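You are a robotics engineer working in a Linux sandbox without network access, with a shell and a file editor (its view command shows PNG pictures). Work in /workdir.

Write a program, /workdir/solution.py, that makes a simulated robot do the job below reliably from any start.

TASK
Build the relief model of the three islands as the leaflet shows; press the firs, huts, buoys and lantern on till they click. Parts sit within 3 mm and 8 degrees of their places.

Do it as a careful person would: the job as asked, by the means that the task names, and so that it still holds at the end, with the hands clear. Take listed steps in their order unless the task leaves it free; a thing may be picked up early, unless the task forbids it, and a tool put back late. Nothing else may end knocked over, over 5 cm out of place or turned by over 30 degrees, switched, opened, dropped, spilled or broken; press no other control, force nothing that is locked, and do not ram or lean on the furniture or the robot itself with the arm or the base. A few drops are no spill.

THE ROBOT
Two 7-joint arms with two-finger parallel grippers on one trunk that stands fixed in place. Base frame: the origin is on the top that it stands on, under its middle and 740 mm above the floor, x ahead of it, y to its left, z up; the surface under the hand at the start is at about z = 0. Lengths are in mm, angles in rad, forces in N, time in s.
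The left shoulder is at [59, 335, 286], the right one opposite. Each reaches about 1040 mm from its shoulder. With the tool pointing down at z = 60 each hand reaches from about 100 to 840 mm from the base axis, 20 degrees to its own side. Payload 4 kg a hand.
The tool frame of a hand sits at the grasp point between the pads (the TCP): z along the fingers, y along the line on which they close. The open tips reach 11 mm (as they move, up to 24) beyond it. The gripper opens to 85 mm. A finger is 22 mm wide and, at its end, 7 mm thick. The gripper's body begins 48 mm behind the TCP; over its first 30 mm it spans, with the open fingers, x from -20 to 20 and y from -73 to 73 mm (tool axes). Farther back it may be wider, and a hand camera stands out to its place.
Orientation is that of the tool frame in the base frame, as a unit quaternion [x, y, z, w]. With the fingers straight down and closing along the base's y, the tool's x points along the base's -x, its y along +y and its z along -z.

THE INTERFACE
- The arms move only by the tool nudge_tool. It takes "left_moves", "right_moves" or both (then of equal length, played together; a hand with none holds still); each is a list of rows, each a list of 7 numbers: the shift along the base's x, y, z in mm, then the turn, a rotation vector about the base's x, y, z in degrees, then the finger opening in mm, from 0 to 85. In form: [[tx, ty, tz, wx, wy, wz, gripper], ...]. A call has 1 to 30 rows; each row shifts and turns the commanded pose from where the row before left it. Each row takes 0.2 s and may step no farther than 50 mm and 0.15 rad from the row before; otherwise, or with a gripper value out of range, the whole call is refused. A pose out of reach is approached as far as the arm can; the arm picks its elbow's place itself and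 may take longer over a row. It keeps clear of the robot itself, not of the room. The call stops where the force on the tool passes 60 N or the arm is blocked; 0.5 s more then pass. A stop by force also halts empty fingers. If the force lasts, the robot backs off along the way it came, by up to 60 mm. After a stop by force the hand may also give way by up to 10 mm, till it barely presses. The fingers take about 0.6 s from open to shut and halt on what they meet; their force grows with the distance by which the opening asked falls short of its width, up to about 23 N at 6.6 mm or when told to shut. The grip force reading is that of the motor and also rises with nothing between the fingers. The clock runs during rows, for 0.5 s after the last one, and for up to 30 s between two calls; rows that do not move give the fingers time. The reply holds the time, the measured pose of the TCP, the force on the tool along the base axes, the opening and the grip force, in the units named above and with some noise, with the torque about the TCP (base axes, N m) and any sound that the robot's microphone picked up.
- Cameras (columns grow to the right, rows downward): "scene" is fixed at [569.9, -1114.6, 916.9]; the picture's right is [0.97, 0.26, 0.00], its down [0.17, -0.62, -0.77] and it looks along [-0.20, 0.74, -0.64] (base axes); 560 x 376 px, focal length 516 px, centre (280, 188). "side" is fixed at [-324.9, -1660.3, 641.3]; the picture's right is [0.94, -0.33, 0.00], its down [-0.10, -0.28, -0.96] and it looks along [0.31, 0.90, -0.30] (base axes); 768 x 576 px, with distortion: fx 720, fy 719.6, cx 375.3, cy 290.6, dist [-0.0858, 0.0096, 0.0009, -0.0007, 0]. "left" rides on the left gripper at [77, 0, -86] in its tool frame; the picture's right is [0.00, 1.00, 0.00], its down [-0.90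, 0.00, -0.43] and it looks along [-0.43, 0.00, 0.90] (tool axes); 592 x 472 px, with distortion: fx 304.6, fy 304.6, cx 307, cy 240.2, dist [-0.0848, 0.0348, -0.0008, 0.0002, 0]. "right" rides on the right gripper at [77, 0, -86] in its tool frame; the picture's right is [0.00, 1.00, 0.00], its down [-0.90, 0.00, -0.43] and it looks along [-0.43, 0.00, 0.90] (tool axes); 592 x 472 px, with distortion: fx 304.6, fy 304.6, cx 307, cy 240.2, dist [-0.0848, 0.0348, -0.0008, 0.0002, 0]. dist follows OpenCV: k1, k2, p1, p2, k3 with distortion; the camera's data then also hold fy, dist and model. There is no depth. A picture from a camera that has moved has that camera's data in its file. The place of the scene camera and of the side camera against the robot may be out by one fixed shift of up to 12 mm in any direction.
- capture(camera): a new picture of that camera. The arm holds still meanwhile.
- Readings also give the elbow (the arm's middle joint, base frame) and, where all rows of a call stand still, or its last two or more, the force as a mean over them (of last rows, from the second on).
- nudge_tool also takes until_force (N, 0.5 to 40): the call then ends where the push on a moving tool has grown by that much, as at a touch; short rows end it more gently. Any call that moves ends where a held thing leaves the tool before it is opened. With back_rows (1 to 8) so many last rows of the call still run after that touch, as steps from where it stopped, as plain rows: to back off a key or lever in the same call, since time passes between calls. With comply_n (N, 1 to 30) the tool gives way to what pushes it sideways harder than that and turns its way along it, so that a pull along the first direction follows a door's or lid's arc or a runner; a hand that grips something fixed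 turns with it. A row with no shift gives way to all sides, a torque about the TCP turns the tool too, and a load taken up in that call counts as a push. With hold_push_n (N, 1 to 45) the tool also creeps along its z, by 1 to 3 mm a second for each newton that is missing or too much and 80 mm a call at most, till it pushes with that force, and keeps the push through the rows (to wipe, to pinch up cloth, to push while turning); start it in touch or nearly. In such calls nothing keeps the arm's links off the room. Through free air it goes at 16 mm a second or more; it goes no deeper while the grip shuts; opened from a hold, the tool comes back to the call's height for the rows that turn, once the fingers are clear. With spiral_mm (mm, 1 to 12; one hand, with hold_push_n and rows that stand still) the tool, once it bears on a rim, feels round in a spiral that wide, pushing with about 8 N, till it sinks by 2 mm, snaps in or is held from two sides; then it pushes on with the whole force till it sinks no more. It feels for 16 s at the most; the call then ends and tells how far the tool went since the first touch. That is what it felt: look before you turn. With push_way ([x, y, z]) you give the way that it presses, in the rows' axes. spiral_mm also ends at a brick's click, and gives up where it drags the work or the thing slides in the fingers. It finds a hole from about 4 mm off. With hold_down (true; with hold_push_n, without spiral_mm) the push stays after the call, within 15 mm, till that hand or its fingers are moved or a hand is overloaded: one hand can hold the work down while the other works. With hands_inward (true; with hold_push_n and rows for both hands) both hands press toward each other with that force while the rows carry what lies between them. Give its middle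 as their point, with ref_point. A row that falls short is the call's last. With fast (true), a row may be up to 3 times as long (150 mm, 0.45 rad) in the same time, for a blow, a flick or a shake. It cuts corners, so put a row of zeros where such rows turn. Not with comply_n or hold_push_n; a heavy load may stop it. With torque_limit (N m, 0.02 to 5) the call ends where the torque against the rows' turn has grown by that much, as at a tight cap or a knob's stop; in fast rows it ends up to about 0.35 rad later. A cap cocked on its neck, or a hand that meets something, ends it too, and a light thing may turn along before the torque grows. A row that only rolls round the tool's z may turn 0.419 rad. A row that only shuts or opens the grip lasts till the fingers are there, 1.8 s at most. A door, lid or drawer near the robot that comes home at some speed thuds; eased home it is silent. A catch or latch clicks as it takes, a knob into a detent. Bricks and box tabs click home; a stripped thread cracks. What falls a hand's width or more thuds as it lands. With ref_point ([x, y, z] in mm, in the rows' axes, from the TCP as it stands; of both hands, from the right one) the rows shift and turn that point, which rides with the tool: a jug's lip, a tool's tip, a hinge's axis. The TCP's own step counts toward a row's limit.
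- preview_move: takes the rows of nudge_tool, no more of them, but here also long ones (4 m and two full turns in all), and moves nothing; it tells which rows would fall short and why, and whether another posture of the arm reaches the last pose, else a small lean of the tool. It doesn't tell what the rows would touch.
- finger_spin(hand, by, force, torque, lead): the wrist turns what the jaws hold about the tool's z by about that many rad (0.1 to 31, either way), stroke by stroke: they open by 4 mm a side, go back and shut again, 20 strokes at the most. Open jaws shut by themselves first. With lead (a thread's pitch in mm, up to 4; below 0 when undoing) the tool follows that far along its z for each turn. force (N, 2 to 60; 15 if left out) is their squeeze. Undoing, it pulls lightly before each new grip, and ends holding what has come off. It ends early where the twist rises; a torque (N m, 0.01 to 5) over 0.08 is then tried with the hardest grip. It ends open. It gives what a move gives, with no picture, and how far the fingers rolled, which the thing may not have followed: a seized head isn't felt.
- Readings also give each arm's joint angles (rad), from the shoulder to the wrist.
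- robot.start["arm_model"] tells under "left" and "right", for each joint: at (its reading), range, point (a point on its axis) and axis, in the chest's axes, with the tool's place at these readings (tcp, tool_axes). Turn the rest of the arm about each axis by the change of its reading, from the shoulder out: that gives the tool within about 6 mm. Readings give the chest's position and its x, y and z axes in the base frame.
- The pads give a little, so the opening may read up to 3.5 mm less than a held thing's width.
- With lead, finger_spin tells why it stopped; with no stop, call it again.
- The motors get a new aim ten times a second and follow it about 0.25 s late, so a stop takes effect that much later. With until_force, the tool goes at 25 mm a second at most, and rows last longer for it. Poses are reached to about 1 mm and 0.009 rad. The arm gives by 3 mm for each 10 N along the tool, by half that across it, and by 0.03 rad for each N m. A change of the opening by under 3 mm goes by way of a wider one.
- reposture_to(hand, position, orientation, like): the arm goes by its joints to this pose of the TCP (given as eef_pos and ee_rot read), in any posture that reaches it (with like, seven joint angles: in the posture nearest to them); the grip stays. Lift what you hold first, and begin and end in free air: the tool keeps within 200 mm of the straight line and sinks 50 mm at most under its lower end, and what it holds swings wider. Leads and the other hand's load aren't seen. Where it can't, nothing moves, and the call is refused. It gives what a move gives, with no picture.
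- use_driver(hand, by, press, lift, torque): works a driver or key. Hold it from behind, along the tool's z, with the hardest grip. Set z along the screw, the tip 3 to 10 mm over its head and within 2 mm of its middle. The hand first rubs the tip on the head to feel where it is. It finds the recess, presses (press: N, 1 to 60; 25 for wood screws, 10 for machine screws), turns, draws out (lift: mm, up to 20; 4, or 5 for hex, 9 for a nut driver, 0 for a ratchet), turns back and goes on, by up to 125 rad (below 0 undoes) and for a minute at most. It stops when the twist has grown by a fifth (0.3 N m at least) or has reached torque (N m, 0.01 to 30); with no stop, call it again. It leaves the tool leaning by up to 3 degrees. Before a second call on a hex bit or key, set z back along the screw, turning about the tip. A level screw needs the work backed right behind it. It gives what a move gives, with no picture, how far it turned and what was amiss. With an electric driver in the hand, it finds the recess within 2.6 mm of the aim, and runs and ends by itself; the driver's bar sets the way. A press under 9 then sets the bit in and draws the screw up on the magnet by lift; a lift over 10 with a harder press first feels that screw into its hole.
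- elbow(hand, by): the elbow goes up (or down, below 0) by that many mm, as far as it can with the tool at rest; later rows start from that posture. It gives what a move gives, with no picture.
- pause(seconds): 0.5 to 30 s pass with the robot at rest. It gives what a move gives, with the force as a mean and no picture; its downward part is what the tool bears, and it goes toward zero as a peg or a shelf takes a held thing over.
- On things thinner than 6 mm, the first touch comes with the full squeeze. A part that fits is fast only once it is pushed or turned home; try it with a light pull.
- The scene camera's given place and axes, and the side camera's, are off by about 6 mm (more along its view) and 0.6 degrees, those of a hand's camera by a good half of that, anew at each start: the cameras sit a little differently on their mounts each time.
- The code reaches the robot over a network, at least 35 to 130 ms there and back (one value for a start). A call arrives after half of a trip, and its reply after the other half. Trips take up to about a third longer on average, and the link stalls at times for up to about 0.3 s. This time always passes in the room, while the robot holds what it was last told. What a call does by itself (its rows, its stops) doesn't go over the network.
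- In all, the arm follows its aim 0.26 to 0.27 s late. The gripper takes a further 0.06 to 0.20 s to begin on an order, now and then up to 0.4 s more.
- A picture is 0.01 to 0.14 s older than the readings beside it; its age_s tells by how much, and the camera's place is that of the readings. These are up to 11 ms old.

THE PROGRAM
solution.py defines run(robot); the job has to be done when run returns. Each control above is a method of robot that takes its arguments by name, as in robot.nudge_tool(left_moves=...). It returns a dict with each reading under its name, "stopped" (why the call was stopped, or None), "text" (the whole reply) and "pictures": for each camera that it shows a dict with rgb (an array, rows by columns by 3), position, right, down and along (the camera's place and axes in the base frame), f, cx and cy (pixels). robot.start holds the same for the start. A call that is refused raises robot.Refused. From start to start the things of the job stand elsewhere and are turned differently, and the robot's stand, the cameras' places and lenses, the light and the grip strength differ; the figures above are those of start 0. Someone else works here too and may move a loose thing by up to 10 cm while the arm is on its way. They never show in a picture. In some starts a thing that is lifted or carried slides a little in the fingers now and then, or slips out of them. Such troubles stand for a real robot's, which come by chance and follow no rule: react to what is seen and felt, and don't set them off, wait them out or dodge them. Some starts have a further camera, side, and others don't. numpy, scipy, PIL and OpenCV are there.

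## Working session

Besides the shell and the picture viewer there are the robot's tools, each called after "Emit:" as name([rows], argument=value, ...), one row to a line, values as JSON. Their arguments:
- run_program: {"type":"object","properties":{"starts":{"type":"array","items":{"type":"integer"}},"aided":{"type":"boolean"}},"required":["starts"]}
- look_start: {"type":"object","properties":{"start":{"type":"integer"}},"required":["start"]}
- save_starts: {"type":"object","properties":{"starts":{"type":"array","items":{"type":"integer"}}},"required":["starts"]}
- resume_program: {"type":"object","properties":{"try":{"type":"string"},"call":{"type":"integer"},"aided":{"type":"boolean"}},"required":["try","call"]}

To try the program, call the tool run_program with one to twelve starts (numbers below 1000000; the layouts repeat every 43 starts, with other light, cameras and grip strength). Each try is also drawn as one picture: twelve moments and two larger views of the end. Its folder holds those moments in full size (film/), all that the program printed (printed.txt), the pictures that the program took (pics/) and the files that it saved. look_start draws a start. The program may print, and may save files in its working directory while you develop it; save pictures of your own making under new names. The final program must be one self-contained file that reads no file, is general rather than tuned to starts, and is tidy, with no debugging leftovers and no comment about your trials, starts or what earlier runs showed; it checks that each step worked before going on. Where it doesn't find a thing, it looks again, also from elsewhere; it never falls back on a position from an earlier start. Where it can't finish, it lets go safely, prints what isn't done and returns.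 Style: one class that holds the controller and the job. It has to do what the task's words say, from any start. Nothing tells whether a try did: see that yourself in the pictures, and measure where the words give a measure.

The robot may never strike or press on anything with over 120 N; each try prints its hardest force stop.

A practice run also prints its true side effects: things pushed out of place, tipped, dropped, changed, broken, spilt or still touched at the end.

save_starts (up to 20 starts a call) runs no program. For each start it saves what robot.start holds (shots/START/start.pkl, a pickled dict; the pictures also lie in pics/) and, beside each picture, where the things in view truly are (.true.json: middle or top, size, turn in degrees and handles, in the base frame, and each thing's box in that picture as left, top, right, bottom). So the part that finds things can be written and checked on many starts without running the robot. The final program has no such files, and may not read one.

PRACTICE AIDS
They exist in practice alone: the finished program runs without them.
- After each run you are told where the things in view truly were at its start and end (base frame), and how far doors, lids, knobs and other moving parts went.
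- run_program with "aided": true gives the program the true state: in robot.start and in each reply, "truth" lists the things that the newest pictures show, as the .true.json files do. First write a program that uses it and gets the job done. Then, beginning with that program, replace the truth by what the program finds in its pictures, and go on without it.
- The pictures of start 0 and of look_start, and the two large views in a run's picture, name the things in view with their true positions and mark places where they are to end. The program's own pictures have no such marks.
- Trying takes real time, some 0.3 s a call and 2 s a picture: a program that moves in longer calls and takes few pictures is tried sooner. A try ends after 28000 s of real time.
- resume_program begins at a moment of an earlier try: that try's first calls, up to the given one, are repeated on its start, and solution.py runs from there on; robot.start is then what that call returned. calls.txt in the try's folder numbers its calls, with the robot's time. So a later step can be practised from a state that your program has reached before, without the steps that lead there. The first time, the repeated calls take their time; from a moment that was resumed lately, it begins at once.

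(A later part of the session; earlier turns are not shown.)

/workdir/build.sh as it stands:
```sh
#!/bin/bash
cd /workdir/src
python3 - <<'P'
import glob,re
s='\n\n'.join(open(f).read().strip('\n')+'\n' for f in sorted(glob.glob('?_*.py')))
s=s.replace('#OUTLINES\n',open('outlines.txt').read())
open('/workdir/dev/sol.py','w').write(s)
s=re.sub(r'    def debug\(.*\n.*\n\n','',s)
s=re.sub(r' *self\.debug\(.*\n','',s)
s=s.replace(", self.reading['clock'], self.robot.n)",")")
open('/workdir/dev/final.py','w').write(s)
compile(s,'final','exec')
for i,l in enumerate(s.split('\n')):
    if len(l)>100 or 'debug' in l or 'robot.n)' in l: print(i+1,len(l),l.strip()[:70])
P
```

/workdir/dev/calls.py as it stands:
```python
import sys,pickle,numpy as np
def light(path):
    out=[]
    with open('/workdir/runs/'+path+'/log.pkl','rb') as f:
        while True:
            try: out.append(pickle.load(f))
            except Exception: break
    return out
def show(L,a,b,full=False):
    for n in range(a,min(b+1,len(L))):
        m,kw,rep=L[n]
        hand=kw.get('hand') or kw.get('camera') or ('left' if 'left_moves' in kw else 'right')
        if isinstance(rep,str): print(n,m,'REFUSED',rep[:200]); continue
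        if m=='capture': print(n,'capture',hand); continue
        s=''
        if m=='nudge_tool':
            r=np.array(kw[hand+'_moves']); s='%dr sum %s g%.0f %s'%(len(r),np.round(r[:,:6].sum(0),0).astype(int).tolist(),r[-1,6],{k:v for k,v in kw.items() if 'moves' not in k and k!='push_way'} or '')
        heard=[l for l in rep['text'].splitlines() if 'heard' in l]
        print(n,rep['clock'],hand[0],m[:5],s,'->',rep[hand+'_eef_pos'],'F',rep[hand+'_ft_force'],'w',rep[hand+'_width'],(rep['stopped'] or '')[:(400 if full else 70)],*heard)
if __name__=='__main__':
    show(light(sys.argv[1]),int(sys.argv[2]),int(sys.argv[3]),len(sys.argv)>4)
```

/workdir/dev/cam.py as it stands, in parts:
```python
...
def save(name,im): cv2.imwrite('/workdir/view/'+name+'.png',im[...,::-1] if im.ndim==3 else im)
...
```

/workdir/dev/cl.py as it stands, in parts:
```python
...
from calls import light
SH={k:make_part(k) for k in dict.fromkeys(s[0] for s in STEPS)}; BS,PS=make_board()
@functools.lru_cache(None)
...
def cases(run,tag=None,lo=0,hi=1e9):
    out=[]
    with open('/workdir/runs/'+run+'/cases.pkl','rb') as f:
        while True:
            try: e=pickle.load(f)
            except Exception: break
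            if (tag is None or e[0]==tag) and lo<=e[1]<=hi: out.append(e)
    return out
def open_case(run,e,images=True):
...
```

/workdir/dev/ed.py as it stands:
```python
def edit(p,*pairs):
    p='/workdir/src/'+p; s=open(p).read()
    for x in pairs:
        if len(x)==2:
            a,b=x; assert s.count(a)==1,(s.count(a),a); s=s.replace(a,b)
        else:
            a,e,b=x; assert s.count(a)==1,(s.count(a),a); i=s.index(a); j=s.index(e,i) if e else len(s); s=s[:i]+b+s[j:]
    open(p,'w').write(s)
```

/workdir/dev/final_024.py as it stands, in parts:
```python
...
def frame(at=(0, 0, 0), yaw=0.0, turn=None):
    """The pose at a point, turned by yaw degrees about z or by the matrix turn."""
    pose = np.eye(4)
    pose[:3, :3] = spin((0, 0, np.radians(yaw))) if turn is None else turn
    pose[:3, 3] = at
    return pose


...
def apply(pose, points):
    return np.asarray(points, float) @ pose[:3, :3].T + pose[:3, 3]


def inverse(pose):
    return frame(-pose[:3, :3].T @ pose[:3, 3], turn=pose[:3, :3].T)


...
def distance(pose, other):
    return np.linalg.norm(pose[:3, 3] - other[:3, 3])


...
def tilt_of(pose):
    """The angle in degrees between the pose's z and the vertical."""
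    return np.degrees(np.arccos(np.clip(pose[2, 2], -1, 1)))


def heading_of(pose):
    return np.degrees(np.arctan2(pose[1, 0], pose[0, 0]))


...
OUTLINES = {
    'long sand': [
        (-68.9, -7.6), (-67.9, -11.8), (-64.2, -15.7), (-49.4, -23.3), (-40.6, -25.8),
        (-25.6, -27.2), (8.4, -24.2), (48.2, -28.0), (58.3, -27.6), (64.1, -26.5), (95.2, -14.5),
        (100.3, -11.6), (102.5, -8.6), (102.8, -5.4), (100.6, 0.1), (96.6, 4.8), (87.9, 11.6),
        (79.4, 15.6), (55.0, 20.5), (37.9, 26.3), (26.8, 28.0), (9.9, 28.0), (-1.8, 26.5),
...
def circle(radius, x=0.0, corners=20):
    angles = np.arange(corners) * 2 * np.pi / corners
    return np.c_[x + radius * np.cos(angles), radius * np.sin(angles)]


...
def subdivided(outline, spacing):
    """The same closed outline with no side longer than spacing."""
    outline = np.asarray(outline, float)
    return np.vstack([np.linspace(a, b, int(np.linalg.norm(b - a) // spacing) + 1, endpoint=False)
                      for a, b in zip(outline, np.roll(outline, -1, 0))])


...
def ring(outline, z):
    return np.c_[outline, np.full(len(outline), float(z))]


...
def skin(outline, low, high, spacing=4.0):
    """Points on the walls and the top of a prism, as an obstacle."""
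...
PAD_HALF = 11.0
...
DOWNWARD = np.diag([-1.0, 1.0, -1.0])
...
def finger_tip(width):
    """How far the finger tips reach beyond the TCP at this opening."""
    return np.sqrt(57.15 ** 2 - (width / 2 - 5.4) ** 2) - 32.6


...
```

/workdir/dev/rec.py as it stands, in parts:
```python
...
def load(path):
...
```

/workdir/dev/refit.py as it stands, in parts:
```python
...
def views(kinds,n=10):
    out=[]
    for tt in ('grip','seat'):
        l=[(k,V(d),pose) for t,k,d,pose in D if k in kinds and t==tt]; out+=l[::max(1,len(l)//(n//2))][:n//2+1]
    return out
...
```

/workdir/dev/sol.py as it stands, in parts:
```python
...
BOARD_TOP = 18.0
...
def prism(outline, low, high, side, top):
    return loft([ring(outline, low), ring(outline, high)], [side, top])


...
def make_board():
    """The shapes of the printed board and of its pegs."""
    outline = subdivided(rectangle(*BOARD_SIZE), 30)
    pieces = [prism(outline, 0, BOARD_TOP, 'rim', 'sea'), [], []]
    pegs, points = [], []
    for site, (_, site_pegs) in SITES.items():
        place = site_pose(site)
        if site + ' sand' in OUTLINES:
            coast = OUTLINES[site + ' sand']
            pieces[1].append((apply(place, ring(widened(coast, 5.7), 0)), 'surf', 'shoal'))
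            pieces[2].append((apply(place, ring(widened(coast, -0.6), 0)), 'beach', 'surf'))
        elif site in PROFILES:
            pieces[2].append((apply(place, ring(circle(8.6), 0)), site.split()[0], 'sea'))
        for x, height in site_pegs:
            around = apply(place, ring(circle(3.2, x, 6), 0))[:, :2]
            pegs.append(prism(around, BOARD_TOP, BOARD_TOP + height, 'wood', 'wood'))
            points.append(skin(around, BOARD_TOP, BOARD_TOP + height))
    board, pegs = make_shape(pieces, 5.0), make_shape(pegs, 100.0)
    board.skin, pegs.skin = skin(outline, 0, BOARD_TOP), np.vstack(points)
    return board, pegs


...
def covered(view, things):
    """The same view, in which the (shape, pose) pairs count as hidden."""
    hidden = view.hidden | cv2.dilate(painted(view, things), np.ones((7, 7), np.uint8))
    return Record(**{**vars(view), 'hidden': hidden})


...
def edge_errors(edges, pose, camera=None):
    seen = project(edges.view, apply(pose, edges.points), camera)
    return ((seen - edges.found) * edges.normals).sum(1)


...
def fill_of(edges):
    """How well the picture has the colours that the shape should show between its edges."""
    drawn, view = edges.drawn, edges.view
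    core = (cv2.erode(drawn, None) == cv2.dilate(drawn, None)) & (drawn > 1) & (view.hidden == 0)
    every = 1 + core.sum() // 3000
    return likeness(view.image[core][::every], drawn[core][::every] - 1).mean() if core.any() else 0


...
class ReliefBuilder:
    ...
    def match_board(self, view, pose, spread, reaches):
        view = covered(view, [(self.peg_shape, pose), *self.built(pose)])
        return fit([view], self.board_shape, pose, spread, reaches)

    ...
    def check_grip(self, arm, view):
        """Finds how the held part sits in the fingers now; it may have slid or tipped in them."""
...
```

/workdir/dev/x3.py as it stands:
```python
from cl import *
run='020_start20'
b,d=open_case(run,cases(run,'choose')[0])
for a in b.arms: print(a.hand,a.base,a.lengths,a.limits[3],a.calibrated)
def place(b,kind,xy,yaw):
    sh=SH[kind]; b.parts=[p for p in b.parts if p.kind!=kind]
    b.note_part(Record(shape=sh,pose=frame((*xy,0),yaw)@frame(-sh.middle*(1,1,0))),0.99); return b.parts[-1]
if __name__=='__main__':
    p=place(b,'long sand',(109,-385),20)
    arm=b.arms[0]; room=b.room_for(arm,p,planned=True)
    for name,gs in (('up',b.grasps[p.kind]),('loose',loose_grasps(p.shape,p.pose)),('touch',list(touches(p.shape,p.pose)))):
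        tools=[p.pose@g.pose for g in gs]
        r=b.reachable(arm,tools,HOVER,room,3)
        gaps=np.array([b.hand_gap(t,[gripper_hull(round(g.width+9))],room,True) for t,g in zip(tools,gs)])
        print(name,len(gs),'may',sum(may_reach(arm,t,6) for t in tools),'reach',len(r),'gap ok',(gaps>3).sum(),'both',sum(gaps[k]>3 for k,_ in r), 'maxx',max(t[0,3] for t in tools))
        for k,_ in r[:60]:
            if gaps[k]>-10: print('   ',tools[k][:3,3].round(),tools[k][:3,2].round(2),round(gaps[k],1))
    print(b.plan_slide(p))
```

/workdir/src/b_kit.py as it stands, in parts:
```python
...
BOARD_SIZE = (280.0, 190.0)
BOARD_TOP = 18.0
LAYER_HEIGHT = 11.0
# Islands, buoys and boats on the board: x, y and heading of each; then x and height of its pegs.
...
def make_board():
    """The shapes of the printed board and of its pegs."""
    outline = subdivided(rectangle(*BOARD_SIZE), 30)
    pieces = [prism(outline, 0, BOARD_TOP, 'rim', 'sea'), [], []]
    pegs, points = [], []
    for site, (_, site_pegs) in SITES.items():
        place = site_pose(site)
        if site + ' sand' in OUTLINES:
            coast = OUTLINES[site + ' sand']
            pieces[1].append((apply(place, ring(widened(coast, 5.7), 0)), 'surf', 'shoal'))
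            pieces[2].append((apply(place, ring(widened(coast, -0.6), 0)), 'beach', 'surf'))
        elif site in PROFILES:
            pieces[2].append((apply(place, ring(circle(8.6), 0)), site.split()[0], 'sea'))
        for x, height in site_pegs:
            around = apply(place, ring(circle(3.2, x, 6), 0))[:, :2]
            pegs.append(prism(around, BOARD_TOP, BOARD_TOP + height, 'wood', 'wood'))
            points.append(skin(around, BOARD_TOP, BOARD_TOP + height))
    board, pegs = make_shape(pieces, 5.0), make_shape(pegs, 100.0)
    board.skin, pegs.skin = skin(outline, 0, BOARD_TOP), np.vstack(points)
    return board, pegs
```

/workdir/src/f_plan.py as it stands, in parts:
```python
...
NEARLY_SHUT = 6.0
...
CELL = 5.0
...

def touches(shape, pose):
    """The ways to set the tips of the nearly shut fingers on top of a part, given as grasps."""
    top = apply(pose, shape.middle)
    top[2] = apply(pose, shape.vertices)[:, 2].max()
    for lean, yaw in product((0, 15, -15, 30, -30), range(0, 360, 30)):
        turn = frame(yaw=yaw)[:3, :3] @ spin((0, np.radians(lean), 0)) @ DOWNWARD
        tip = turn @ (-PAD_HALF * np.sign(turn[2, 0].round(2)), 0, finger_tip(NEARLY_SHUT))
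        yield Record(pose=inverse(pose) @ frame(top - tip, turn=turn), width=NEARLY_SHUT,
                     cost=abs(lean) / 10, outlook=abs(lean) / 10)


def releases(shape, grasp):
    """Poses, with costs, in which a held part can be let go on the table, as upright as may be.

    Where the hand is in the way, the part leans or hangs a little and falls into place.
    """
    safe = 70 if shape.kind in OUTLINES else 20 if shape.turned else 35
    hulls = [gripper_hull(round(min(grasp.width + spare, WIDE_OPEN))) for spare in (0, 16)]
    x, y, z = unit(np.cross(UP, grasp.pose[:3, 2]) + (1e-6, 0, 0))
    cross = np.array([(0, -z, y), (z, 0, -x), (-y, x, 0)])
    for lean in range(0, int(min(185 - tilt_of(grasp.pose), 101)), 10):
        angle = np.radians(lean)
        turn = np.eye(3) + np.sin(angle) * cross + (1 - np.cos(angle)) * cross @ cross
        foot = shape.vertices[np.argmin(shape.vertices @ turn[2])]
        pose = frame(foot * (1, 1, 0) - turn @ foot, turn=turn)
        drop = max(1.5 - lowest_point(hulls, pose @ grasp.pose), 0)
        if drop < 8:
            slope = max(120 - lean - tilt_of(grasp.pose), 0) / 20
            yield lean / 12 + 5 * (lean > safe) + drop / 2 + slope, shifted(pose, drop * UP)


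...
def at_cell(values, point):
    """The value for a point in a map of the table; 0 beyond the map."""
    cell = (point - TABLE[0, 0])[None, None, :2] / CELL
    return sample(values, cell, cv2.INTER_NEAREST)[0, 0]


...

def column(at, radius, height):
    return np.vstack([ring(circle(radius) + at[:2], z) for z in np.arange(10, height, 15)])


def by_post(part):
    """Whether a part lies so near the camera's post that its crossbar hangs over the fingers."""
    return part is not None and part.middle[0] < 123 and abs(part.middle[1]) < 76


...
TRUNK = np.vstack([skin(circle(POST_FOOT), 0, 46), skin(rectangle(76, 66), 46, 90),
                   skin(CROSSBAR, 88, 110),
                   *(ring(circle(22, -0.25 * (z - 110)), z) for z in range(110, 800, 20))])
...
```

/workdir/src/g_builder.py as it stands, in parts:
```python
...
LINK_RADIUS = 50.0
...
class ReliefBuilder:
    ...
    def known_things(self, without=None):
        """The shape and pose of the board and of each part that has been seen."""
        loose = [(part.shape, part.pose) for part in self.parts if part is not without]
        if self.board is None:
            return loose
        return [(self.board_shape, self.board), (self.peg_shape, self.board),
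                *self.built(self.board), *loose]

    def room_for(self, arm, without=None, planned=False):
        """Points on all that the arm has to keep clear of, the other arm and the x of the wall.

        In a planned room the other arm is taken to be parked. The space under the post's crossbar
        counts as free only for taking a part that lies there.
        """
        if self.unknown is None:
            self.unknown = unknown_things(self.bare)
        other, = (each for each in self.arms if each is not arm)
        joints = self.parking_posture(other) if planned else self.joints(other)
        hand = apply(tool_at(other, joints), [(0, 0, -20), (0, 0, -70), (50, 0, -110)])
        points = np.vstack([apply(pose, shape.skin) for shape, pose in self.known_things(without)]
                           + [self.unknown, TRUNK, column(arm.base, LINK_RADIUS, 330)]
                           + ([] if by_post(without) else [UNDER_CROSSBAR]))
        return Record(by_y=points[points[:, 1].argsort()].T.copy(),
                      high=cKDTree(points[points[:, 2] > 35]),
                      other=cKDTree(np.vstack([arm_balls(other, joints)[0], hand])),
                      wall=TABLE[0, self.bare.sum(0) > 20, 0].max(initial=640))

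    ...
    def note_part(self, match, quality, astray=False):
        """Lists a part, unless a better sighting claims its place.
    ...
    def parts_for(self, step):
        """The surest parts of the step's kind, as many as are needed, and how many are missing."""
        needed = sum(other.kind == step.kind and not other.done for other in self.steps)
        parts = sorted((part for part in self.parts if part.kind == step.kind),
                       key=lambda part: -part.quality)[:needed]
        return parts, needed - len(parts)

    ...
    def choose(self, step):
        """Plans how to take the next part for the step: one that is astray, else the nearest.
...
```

Emit:
run_program(starts=[20])

```text
start 20: the program ran to its end; ended at 40 s after 9 calls; force stops 0; side effects: none; picture: runs/025_start20/film.png
truly, at the start (base frame, mm): blue sea board middle [343.0, -212.0, 52.0], turned -90.0 degrees; long sand layer middle [126.0, -466.0, 6.0], turned 14.0 degrees; long meadow layer middle [189.0, -152.0, 6.0], turned -91.0 degrees; long forest layer middle [308.0, 20.0, 6.0], turned -111.0 degrees; long hilltop layer middle [159.0, 102.0, 6.0], turned -176.0 degrees; round sand layer middle [155.0, 15.0, 6.0], turned -177.0 degrees; round meadow layer middle [415.0, -592.0, 6.0], turned 15.0 degrees; round rock layer middle [271.0, -493.0, 6.0], turned -125.0 degrees; oval sand layer middle [482.0, -59.0, 6.0], turned -91.0 degrees; oval meadow layer middle [485.0, -344.0, 6.0], turned -92.0 degrees; lighthouse tower middle [564.0, -532.0, 22.0], turned -91.0 degrees; orange model boat middle [411.0, 178.0, 10.0], turned -148.0 degrees; purple model boat middle [571.0, 43.0, 10.0], turned -69.0 degrees; model fir middle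 [203.0, -587.0, 19.0], turned 58.0 degrees; model fir middle [237.0, 89.0, 19.0], turned 176.0 degrees; model fir middle [521.0, -518.0, 19.0], turned 58.0 degrees
truly, at the end (base frame, mm): blue sea board middle [343.0, -212.0, 52.0], turned -90.0 degrees; long sand layer middle [126.0, -466.0, 6.0], turned 14.0 degrees; long meadow layer middle [189.0, -152.0, 6.0], turned -91.0 degrees; long forest layer middle [308.0, 20.0, 6.0], turned -111.0 degrees; long hilltop layer middle [159.0, 102.0, 6.0], turned -176.0 degrees; round sand layer middle [155.0, 15.0, 6.0], turned -177.0 degrees; round meadow layer middle [415.0, -592.0, 6.0], turned 15.0 degrees; round rock layer middle [271.0, -493.0, 6.0], turned -125.0 degrees; oval sand layer middle [482.0, -59.0, 6.0], turned -91.0 degrees; oval meadow layer middle [485.0, -344.0, 6.0], turned -92.0 degrees; lighthouse tower middle [564.0, -532.0, 22.0], turned -91.0 degrees; orange model boat middle [411.0, 178.0, 10.0], turned -148.0 degrees; purple model boat middle [571.0, 43.0, 10.0], turned -69.0 degrees; model fir middle [203.0, -587.0, 19.0], turned 58.0 degrees; model fir middle [237.0, 89.0, 19.0], turned 176.0 degrees; model fir middle [521.0, -518.0, 19.0], turned 58.0 degrees
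-45 45 0 [-0.5   0.5  -0.71] right hand would fall short: row 20, 21, 22, 23, 24, 25, 26, 27, 28 (row 20: the arm would meet the robot's body; short by 3.0 mm and 0.0 rad; no clear posture reaches the last pose from here)
-45 45 180 [-0.5   0.5  -0.71] right hand would fall short: row 20, 21, 22, 23, 24, 25, 26, 27, 28 (row 20: the arm would meet the robot's body; short by 3.0 mm and 0.0 rad; no clear posture reaches the last pose from here)
-45 45 90 [-0.5   0.5  -0.71] right hand would fall short: row 21, 22, 23, 24, 25, 26, 27, 28 (row 21: the arm would meet the robot's body; short by 6.0 mm and 0.0 rad; no clear posture reaches the last pose from here)
-45 60 0 [-0.61  0.61 -0.5 ] right hand would fall short: row 20, 21, 22, 23, 24, 25, 26, 27, 28 (row 20: the arm would meet the robot's body; short by 5.0 mm and 0.0 rad; no clear posture reaches the last pose from here)
```

```bash
cd /workdir; cp dev/final_024.py solution.py; cd dev; python3 - <<'P'
from ed import edit
edit('f_plan.py',
("def touches(shape, pose):","def releases(shape, grasp):",'''def touches(shape, pose):
    """The ways to set the tips of the nearly shut fingers on top of a part, given as grasps."""
    points = apply(pose, shape.skin)
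    crest, grasps = points[points[:, 2] > points[:, 2].max() - 2], []
    spread = np.outer((0, 1, -1), 0.33 * np.ptp(crest @ pose[:3, 0]) * pose[:3, 0])
    for offset, lean, yaw, roll in product(spread[:3 if shape.kind in OUTLINES else 1],
                                           (0, 20, 35, 50), range(0, 360, 30), (0, 180)):
        turn = Rotation.from_euler('ZYZ', (yaw, lean, roll), degrees=True).as_matrix() @ DOWNWARD
        tip = turn @ (-PAD_HALF * np.sign(turn[2, 0].round(2)), 0, finger_tip(NEARLY_SHUT))
        tool = frame(crest.mean(0) + offset - tip, turn=turn)
        cost = lean / 10 + np.linalg.norm(offset) / 25
        grasps.append(Record(pose=inverse(pose) @ tool, width=NEARLY_SHUT, cost=cost, outlook=cost))
    return sorted(grasps, key=lambda grasp: grasp.cost)


'''),
("def column(at, radius, height):","def by_post(part):",""))
edit('g_builder.py',
("[self.unknown, TRUNK, column(arm.base, LINK_RADIUS, 330)]","[self.unknown, TRUNK, ARM_FOOT + arm.base]"))
s=open('/workdir/src/f_plan.py').read()
s+="ARM_FOOT = skin(circle(56), 0, 330, spacing=6)\n"
open('/workdir/src/f_plan.py','w').write(s)
P
cd ..; ./build.sh; cd dev; cat > mc.py <<'E'
"""random displacements of the next part: is there a plan?"""
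from cl import *
import sys,glob
runs=[r.split('/')[-2] for r in sorted(glob.glob('/workdir/runs/02[0-2]_*/cases.pkl')+glob.glob('/workdir/runs/019_*/cases.pkl'))]
def sample(seed,tight=25):
    rng=np.random.default_rng(seed); tries=0
    while True:
        run=runs[rng.integers(len(runs))]; cs=cases(run,'choose'); e=cs[rng.integers(len(cs))]
        b,d=open_case(run,e); step=b.steps[d.step]
        for a in b.arms: a.shunned=[]; a.source=None
        ps=b.parts_for(step)[0]
        if not ps or any(p.astray for p in ps): continue
        p=min(ps,key=lambda p:distance(p.pose,b.working.aim))
        others=[(s,q) for s,q in b.known_things(p)]
        pts=np.vstack([apply(q,s.skin) for s,q in others]+[skin(circle(46),0,9)+a.base for a in b.arms]+[skin(circle(50),0,9)])
        tree=cKDTree(pts[:,:2]); bare=ndimage.binary_closing(b.bare,np.ones((5,5))).view(np.uint8)
        dist=ndimage.distance_transform_edt(bare).astype(np.float32)*CELL
        for _ in range(3):
            a=rng.random()*2*np.pi; sh=rng.uniform(20,100)*np.array([np.cos(a),np.sin(a),0])
            pose=frame(p.middle+sh,heading_of(p.pose)+rng.uniform(-20,20))@frame(-p.shape.middle)
            rim=apply(pose,ring(subdivided(p.shape.outline,4),0))
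            gap=min(tree.query(apply(pose,p.shape.skin)[:,:2])[0].min(),min(at_cell(dist,q) for q in rim))
            if gap<3: continue
            tries+=1
            if gap<tight:
                b.parts=[q for q in b.parts if q is not p]
                b.note_part(Record(shape=p.shape,pose=pose),0.99); p=b.parts[-1]
                b.parts_for=lambda step:([p],0)
                return run,b,step,p,gap,tries
if __name__=='__main__':
    for seed in eval(sys.argv[1]):
        run,b,step,p,gap,tries=sample(seed); t=time.time()
        try: pl=b.choose(step); r='%s %s %.1f lean %.0f'%(pl.purpose,pl.arm.hand,pl.cost,180-tilt_of(pl.take.tool))
        except RuntimeError as e: r='FAIL'
        print(seed,run,tries,p.kind,p.middle[:2].round(),round(heading_of(p.pose)),'gap %.0f'%gap,r,'%.0fs'%(time.time()-t),flush=True)
E
python3 x3.py | tail -3 | cut -c1-200 | head -2; export OMP_NUM_THREADS=1 OPENBLAS_NUM_THREADS=1; (timeout 500 python3 mc.py "range(0,200,2)" > mc0.txt 2>&1 &) ; timeout 500 python3 mc.py "range(1,200,2)" > mc1.txt 2>&1; sleep 5; cat mc0.txt mc1.txt | wc -l;  cat mc0.txt mc1.txt | awk '{s+=$3} END {print s}'; cat mc0.txt mc1.txt | grep -v " seat "
```

```text
       [   0.41,   -0.87,   -0.29, -405.84],
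       [  -0.57,    0.  ,   -0.82,   59.38],
17
38.2
Traceback (most recent call last):
  File "/workdir/dev/mc.py", line 33, in <module>
    try: pl=b.choose(step); r='%s %s %.1f lean %.0f'%(pl.purpose,pl.arm.hand,pl.cost,180-tilt_of(pl.take.tool))
            ~~~~~~~~^^^^^^
  File "/workdir/dev/sol.py", line 1932, in choose
    direct = not part.astray and self.plan(part, self.grasps[step.kind], seat)
                                 ~~~~~~~~~^^^^^^^^^^^^^^^^^^^^^^^^^^^^^^^^^^^^
  File "/workdir/dev/sol.py", line 1875, in plan
    change = 1.2 * (arm is not self.working) if arm.calibrated else arm.reluctance
                                                                    ^^^^^^^^^^^^^^
AttributeError: 'types.SimpleNamespace' object has no attribute 'reluctance'
```

```bash
cd /workdir/dev; sed -i 's/a.shunned=\[\]; a.source=None/a.shunned=[]; a.source=None; a.reluctance=2/' mc.py; cat > mcrun.sh <<'E'
export OMP_NUM_THREADS=1 OPENBLAS_NUM_THREADS=1
timeout 560 python3 $1 "range($2,$3,2)" > mc0.txt 2>&1 &
timeout 560 python3 $1 "range($2+1,$3,2)" > mc1.txt 2>&1; wait
cat mc0.txt mc1.txt | awk '{s+=$3} END {print NR,s}'
E
bash mcrun.sh mc.py 0 300; cat mc0.txt mc1.txt | grep -v " seat " | sort -k1,1n | cut -d' ' -f1,4-
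```

```text
300 1506
2 fir [ 332. -472.] 108 gap 4 relay right 4.8 lean 15 19s
16 long meadow [ 519. -560.] -90 gap 5 slide right 1.0 lean 0 12s
24 fir [ 219. -434.] 108 gap 7 relay right 6.3 lean 15 16s
32 long meadow [402.  -2.] -98 gap 6 relay left 8.8 lean 0 6s
44 round sand [111. -82.] -56 gap 18 relay right 4.1 lean 7 2s
52 round meadow [  63. -250.] 37 gap 4 relay right 6.3 lean 45 5s
68 long hilltop [442. 138.] -25 gap 9 relay right 2.1 lean 0 5s
71 hut [361. 241.] 145 gap 3 relay left 1.4 lean 0 14s
72 purple boat [ 54. 252.] -160 gap 11 relay left 7.8 lean 45 14s
77 red buoy [ 438. -862.] 142 gap 6 relay right 2.7 lean 0 7s
85 long meadow [ 516. -324.] -96 gap 5 relay right 13.8 lean 15 6s
97 red buoy [ 538. -820.] 153 gap 5 relay right 2.2 lean 0 6s
99 orange boat [522. 310.] -19 gap 21 relay left 2.6 lean 7 1s
107 oval meadow [ 518. -317.] -90 gap 5 relay left 9.0 lean 10 7s
111 long meadow [527.  37.] -85 gap 10 relay right 13.5 lean 15 8s
119 long meadow [ 512. -206.] -95 gap 13 relay right 7.4 lean 0 5s
131 fir [277. 124.] 82 gap 4 relay left 3.0 lean 0 7s
132 round sand [  33. -164.] -34 gap 15 relay right 6.0 lean 22 2s
147 hut [ 120. -293.] 179 gap 12 relay right 5.3 lean 45 20s
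153 orange boat [ 21. 272.] 120 gap 14 FAIL 15s
172 oval meadow [ 510. -274.] -95 gap 15 relay right 7.6 lean 15 6s
176 round meadow [ 325. -190.] 176 gap 7 relay left 5.1 lean 15 6s
179 purple boat [389. 410.] 157 gap 9 relay left 2.0 lean 0 4s
182 lantern [222. 168.] 139 gap 3 relay left 2.8 lean 15 8s
183 purple boat [ 556. -104.] -22 gap 5 relay right 3.3 lean 0 7s
186 long meadow [ 508. -348.] -91 gap 10 slide right 1.9 lean 0 6s
188 round sand [  27. -232.] -112 gap 14 relay right 6.5 lean 37 2s
191 orange boat [350.  54.] 10 gap 13 relay right 11.1 lean 45 2s
195 round sand [ 137. -115.] -50 gap 11 relay right 6.8 lean 7 2s
197 red buoy [ 162. -345.] -156 gap 17 relay right 9.0 lean 30 23s
201 round meadow [126.  74.] 7 gap 16 relay left 7.1 lean 0 6s
203 oval meadow [ 512. -381.] -96 gap 10 slide right 2.4 lean 0 7s
205 long meadow [ 438. -281.] -86 gap 9 slide right 0.7 lean 0 7s
207 long forest [371. 186.] 173 gap 13 relay right 5.1 lean 0 5s
209 round sand [ 172. -136.] -84 gap 18 relay left 2.2 lean 0 3s
211 tower [ -17. -347.] -133 gap 10 relay right 4.6 lean 45 35s
222 hut [ 129. -314.] -155 gap 12 FAIL 29s
227 round rock [ 316. -525.] -133 gap 7 relay right 2.0 lean 0 4s
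230 long sand [ 149. -325.] -66 gap 11 relay right 14.8 lean 45 4s
234 orange boat [538. -17.] 134 gap 11 relay right 1.6 lean 0 2s
247 long forest [157.  53.] -108 gap 5 relay right 5.9 lean 0 6s
258 long forest [507. 456.] 126 gap 10 relay left 6.6 lean 15 5s
261 oval meadow [ 148. -326.] 73 gap 13 relay right 8.6 lean 45 5s
262 yellow buoy [ 200. -418.] 95 gap 5 relay right 6.5 lean 18 16s
270 round rock [ 433. -528.] -137 gap 20 relay right 9.2 lean 45 1s
279 fir [ 113. -369.] 175 gap 10 FAIL 17s
```

```bash
cd /workdir/dev; python3 - <<'P'
from x3 import *
p=place(b,'long sand',(109,-385),20); t=time.time(); pl=b.choose(b.steps[0]); print(pl.purpose,pl.take.tool[:3,3],pl.put.tool[:3,3],180-tilt_of(pl.take.tool),time.time()-t)
P
grep -B6 -A12 "board is not" ../runs/022_start73/trace.txt; grep -h "^    board" ../runs/02[0-3]_*/trace.txt | sort -k2,2n | head -30; ls ../runs/024_start1007/pics/*.png | tail -22 | xargs -n1 basename | tr '\n' ' '
```

```text
right [  60.1 -330.3    0. ] [420.86 314.42 309.5 ] [0.23 2.5 ] True
left [ 60.1 329.7   0. ] [420.82 314.43 309.5 ] [0.23 2.5 ] False
slide [ 164.89 -365.39   37.38] [ 194.28 -405.84   37.38] 35.0 4.286049127578735
    plan right True 8.03 [-6.3  0.  28.7] 30.00 30.00 [ 144.8 -255.1   12.3] 0.95
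    pick [-0.2 -0.4  0.3] -0.80
    grip 0.88 [-2.1 -0.3  1. ] 0.89 [-3.3 -0.3  2.1] 2.16 0.00
    board 0.49 0.20 [ 2.  -0.4] -0.02
    put down 0.60 [ 210. -515.    0.] 0.00 30.12
    board 0.92 0.31 [0.2 0.6] -0.05
Setback: the board is not where it was. 868.5 394
    confirm 0.89 1.00 [ 0.9 -2.  -0. ] 0.50
    plan right True 6.40 [-1.9  0.  27.6] 7.00 7.00 [ 210.9 -517.    12.3] 0.95
    pick [-0.6  0.3 -0.3] -1.10
    grip 0.82 [-0.7 -0.2  0.1] 0.84 [-1.5 -0.3  1.4] 0.96 0.00
    board 0.87 0.13 [ 2.  -0.4] -0.12
    feel [-0.3 -0.3 -0. ] [ 0.7 -1.7 -2.1] (np.False_, np.False_, False) [-0.3 -0.2 -1.6]
    low -0.34 [-0.2 -0.1] [ 0.2 -1.6  0. ] heard: snap
    board 0.89 0.21 [-0.1  0.1] 0.07
    seen 0.89 1.00 [-0.2 -0.4 -0.1]
    STEP red buoy 899.90 412
    confirm 0.87 1.00 [ 0.5  1.  -0. ] 0.82
    plan right True 3.64 [-1.9  0.  27.6] 7.00 7.00 [ 427.5 -488.7   12.3] 0.95
    board 0.00 0.31 [-4.4 -4.5] -1.27
    board 0.40 0.20 [-3.6  1.2] -0.05
    board 0.49 0.20 [ 2.  -0.4] -0.02
    board 0.52 0.21 [-0.3  1.6] 0.01
    board 0.57 0.26 [-94.1  -7.3] -34.03
    board 0.59 0.22 [0.3 0.6] -0.00
    board 0.60 0.20 [0.1 0.2] -0.20
    board 0.61 0.24 [1.1 0.1] -0.06
    board 0.62 0.19 [ 0.  -0.1] 0.17
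    board 0.62 0.34 [-0.7 -1.6] -0.28
    board 0.63 0.32 [-1.  -0.1] 0.22
    board 0.64 0.18 [ 0.8 -0.3] 0.05
    board 0.64 0.19 [-0.5  0.1] 0.01
    board 0.65 0.26 [0.3 0.1] 0.06
    board 0.67 0.24 [0.1 0.5] -0.01
    board 0.67 0.25 [-0.4  0.3] 0.03
    board 0.68 0.30 [0.4 0.1] 0.05
    board 0.68 0.31 [-0.4 -0.5] 0.14
    board 0.69 0.11 [-1.7 -1.8] 0.83
    board 0.69 0.26 [0.6 0.6] -0.04
    board 0.70 0.21 [-0.6  0.3] 0.11
    board 0.70 0.27 [-1.   1.6] -0.85
    board 0.70 0.30 [-0.2 -0.1] 0.15
    board 0.70 0.31 [ -90.7 -115.9] 21.74
    board 0.70 0.32 [ 0.1 -0.4] 0.08
    board 0.71 0.15 [ 0.7 -0.7] 0.02
    board 0.71 0.21 [-0.8 -0.8] 0.05
    board 0.71 0.24 [ 0.7 -0.2] -0.03
    board 0.71 0.29 [0.6 0.9] -0.03
    board 0.72 0.15 [-0.7 -0.1] 0.06
391_right.png 397_right.png 406_right.png 409_right.png 415_right.png 423_right.png 429_right.png 437_right.png 445_right.png 452_right.png 456_right.png 459_right.png 463_right.png 466_right.png 470_right.png 485_right.png 492_right.png 500_right.png 505_right.png 517_right.png 523_right.png 531_right.png 
```

```bash
cd /workdir/dev; grep -B7 -A5 -H "board 0.57 0.26\|board 0.70 0.31 \[ -90\|board 0.00 0.31\|board 0.40 0.20" ../runs/02[0-3]_*/trace.txt | cut -c9-150; cat > x1.py <<'E'
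from cl import *
run='022_start73'
e=cases(run,'grip',370,394)[-1]; b,d=open_case(run,e); v=d.views[0]; arm=b.arms[0]
b.check_grip(arm,v); cv=covered(v,[(arm.load.shape,v.tool@arm.load.pose)])
m=b.match_board(cv,b.board,(4,4,.01,.01,.01,2),(8,4,2.5,2)); print(m.score,fill_of(m.edges),(m.pose-b.board)[:2,3])
im=cv2.resize(v.image.clip(0,255).astype(np.uint8),None,fx=2,fy=2)
err=edge_errors(m.edges,m.pose)
for q,w,er in zip(m.edges.pixels,m.edges.weights,err): cv2.circle(im,tuple(int(2*x) for x in q),2,(0,255,0) if w>.6 and abs(er)<.9 else (255,0,0) if w>.6 else (255,0,255),-1)
save('a',im)
E
python3 x1.py
```

```text
020_start23/trace.txt-    seen 0.77 1.00 [-0.2  0.1 -3.2]
020_start23/trace.txt-    STEP long forest 1172.00 396
020_start23/trace.txt-    confirm 0.79 1.00 [-3.6 -0.3 -0. ] 0.65
020_start23/trace.txt-    plan right True 0.93 [ 0.8  0.6 24.8] 0.00 0.00 [ 326.7 -241.2    5.5] 0.95
020_start23/trace.txt-Setback: the fingers met something beside the long forest. 1184.2 403
020_start23/trace.txt-    confirm 0.00 1.00 [-4.2 -0.   0. ] 0.63
020_start23/trace.txt-Setback: the long forest is not where it was seen. 1213.2 415
020_start23/trace.txt:    board 0.00 0.31 [-4.4 -4.5] -1.27
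020_start23/trace.txt:    board 0.70 0.31 [ -90.7 -115.9] 21.74
020_start23/trace.txt-    examine [ 89.9 198.   18. ] 0.10 1.00 [ 97.  214.6  39.3] 55.77
020_start23/trace.txt-Setback: the long forest was not found. 1428.7 488
020_start23/trace.txt-    examine [104.9 209.7  18. ] 0.07 1.00 [100.  213.3  42. ] 63.82
020_start23/trace.txt-    examine [35.1  4.4 18. ] 0.19 1.00 [ 14.7 -12.5  34.9] 54.85
020_start23/trace.txt-    examine [  -41.4 -1389.2    18. ] 0.12 1.00 [  -74.5 -1462.5    24. ] 31.55

020_start23/trace.txt-    plan right False 3.83 [-14.    0.   28.8] 22.00 22.00 [579.3 252.1  10. ] 0.95
020_start23/trace.txt-    pick [ 0.1 -1.2  1. ] 0.00
020_start23/trace.txt-    put down 0.58 [506.6 160.    0. ] 0.00 21.79
020_start23/trace.txt-    confirm 0.84 1.00 [-0.1 -1.7  0. ] 0.50
020_start23/trace.txt-    plan right True 3.52 [ 3.4  0.  26.4] 0.00 0.00 [509.9 158.3  10. ] 0.95
020_start23/trace.txt-    pick [-0.1  0.1 -0.3] 0.10
020_start23/trace.txt-    grip 0.71 [-0.6 -0.1 -0. ] 0.74 [-0.5 -0.1 -0. ] 0.45 0.00
020_start23/trace.txt:    board 0.57 0.26 [-94.1  -7.3] -34.03
020_start23/trace.txt-Setback: the orange boat cannot be put on with this grip. 3897.6 1128
020_start23/trace.txt-    put down 0.86 [ 237.1 -678.3    0. ] 0.00 0.23
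020_start23/trace.txt-    board 0.96 0.27 [-0.6 -0.2] 0.03
020_start23/trace.txt-    confirm 0.76 1.00 [-0.8  0.4  0. ] 0.50
020_start23/trace.txt-    plan right True 3.70 [ 5.3 -0.  27.6] 7.00 7.00 [ 239.2 -679.6   10. ] 0.95

021_start30/trace.txt-    board 0.86 0.31 [0.3 0.4] -0.04
021_start30/trace.txt-    seen 0.91 1.00 [-0.1  0.1  1.1]
021_start30/trace.txt-    STEP yellow buoy 928.70 392
021_start30/trace.txt-    confirm 0.85 1.00 [ 2.1 -0.6 -0. ] 0.86
021_start30/trace.txt-    plan right True 8.03 [-6.3  0.  28.7] 30.00 30.00 [ 144.8 -255.    12.3] 0.95
021_start30/trace.txt-    pick [ 0.  -0.5 -0.4] -0.40
021_start30/trace.txt-    grip 0.87 [-0.7  0.5  0.5] 0.90 [-1.4  0.5  1.1] 1.90 0.00
021_start30/trace.txt:    board 0.40 0.20 [-3.6  1.2] -0.05
021_start30/trace.txt-    put down 0.60 [ 210. -515.    0.] 0.00 29.91
021_start30/trace.txt-    board 0.97 0.28 [-0.6 -1.2] 0.03
021_start30/trace.txt-Setback: the board is not where it was. 976.0 411
021_start30/trace.txt-    confirm 0.93 1.00 [0.7 0.3 0. ] 0.50
021_start30/trace.txt-    plan right True 6.39 [-1.9  0.  27.6] 7.00 7.00 [ 210.7 -514.7   12.3] 0.95
0.4021356523796486 0.77363646 [1.46 0.12]
```

View /workdir/view/a.png

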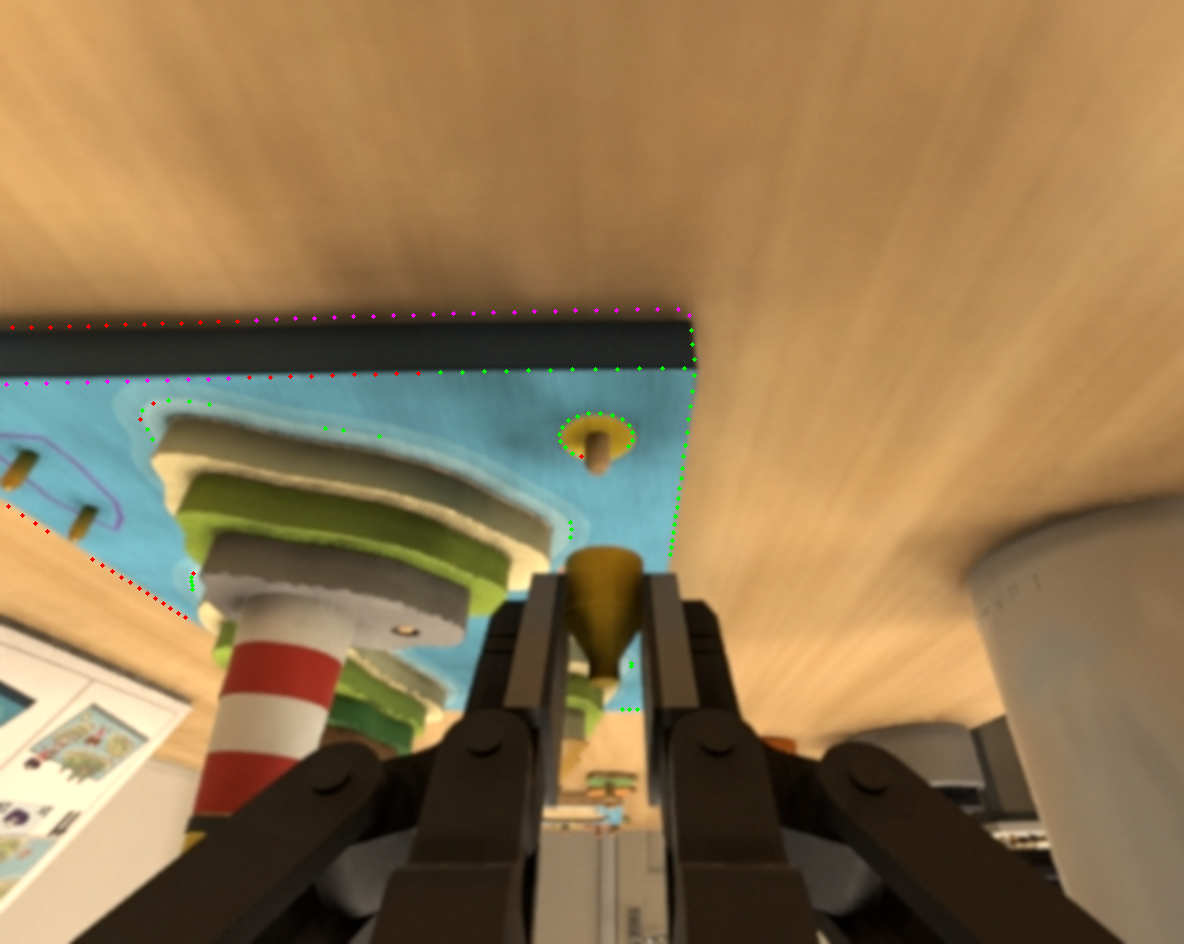

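```bash
cd /workdir/dev; cat > x4.py <<'E'
from cl import *
import glob,inspect
src=inspect.getsource(sol.make_board)
BSs={}
for z in (0,2,3,4):
    ns=dict(vars(sol)); exec(src.replace("prism(outline, 0, BOARD_TOP, 'rim'","prism(outline, %s, BOARD_TOP, 'rim'"%z),ns); BSs[z]=ns['make_board']()[0]
rows=[]
for f in sorted(glob.glob('/workdir/runs/022_*/log.pkl')+['/workdir/runs/021_start30/log.pkl']):
    run=f.split('/')[-2]
    for e in cases(run,'grip'):
        b,d=open_case(run,e); v=d.views[0]; arm=[a for a in b.arms if a.hand==d.hand][0]
        cv=covered(v,[(arm.load.shape,v.tool@arm.load.pose)])
        m=b.match_board(cv,b.board,(4,4,.01,.01,.01,2),(8,4,2.5,2))
        n=(m.edges.points[:,2]<.1).sum()
        if n<15: continue
        sc=[];ps=[]
        for z,s in BSs.items():
            b.board_shape=s; m=b.match_board(cv,b.board,(4,4,.01,.01,.01,2),(8,4,2.5,2)); sc.append(m.score); ps.append(m.pose)
        rows.append(sc); print(run,e[1],arm.load.kind,n,np.round(sc,2),round(distance(ps[0],ps[2]),1))
print(np.mean(rows,0))
E
python3 x4.py
```

```text
021_start30 403 yellow buoy 39 [0.37 0.59 0.62 0.49] 1.5
022_start112 362 yellow buoy 40 [0.64 0.79 0.83 0.69] 0.0
022_start34 69 round sand 27 [0.81 0.83 0.82 0.82] 0.0
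022_start39 82 round sand 17 [0.86 0.87 0.89 0.88] 0.0
022_start39 160 round rock 17 [0.85 0.86 0.86 0.85] 0.0
022_start42 126 round meadow 49 [0.75 0.74 0.73 0.73] 0.0
022_start53 68 round sand 16 [0.81 0.81 0.81 0.81] 0.0
022_start53 362 yellow buoy 30 [0.73 0.74 0.73 0.72] 0.1
022_start73 386 yellow buoy 35 [0.35 0.54 0.66 0.52] 2.5
022_start76 67 round sand 25 [0.74 0.74 0.73 0.74] 0.1
[0.69 0.75 0.77 0.72]
```

```bash
cd /workdir/dev; python3 - <<'P'
from ed import edit
edit('b_kit.py',("prism(outline, 0, BOARD_TOP, 'rim', 'sea')","prism(outline, BOARD_FEET, BOARD_TOP, 'rim', 'sea')"),("BOARD_TOP = 18.0\n","BOARD_FEET = 2.8\nBOARD_TOP = 18.0\n"))
P
cat > pp.py <<'E'
import sys,cv2,numpy as np,glob
fs=[glob.glob('/workdir/runs/%s/pics/%03d_*.png'%(sys.argv[1],int(n)))[0] for n in sys.argv[2:]]
ims=[cv2.imread(f) for f in fs]
for i,n in zip(ims,sys.argv[2:]): cv2.putText(i,n,(5,20),0,.7,(255,255,255),2)
while len(ims)%3: ims.append(0*ims[0])
cv2.imwrite('/workdir/view/a.png',np.vstack([np.hstack(ims[k:k+3]) for k in range(0,len(ims),3)]))
E
python3 pp.py 024_start1007 429 437 445 452 456 459; cd ..; ./build.sh
```

```text
(no output)
```

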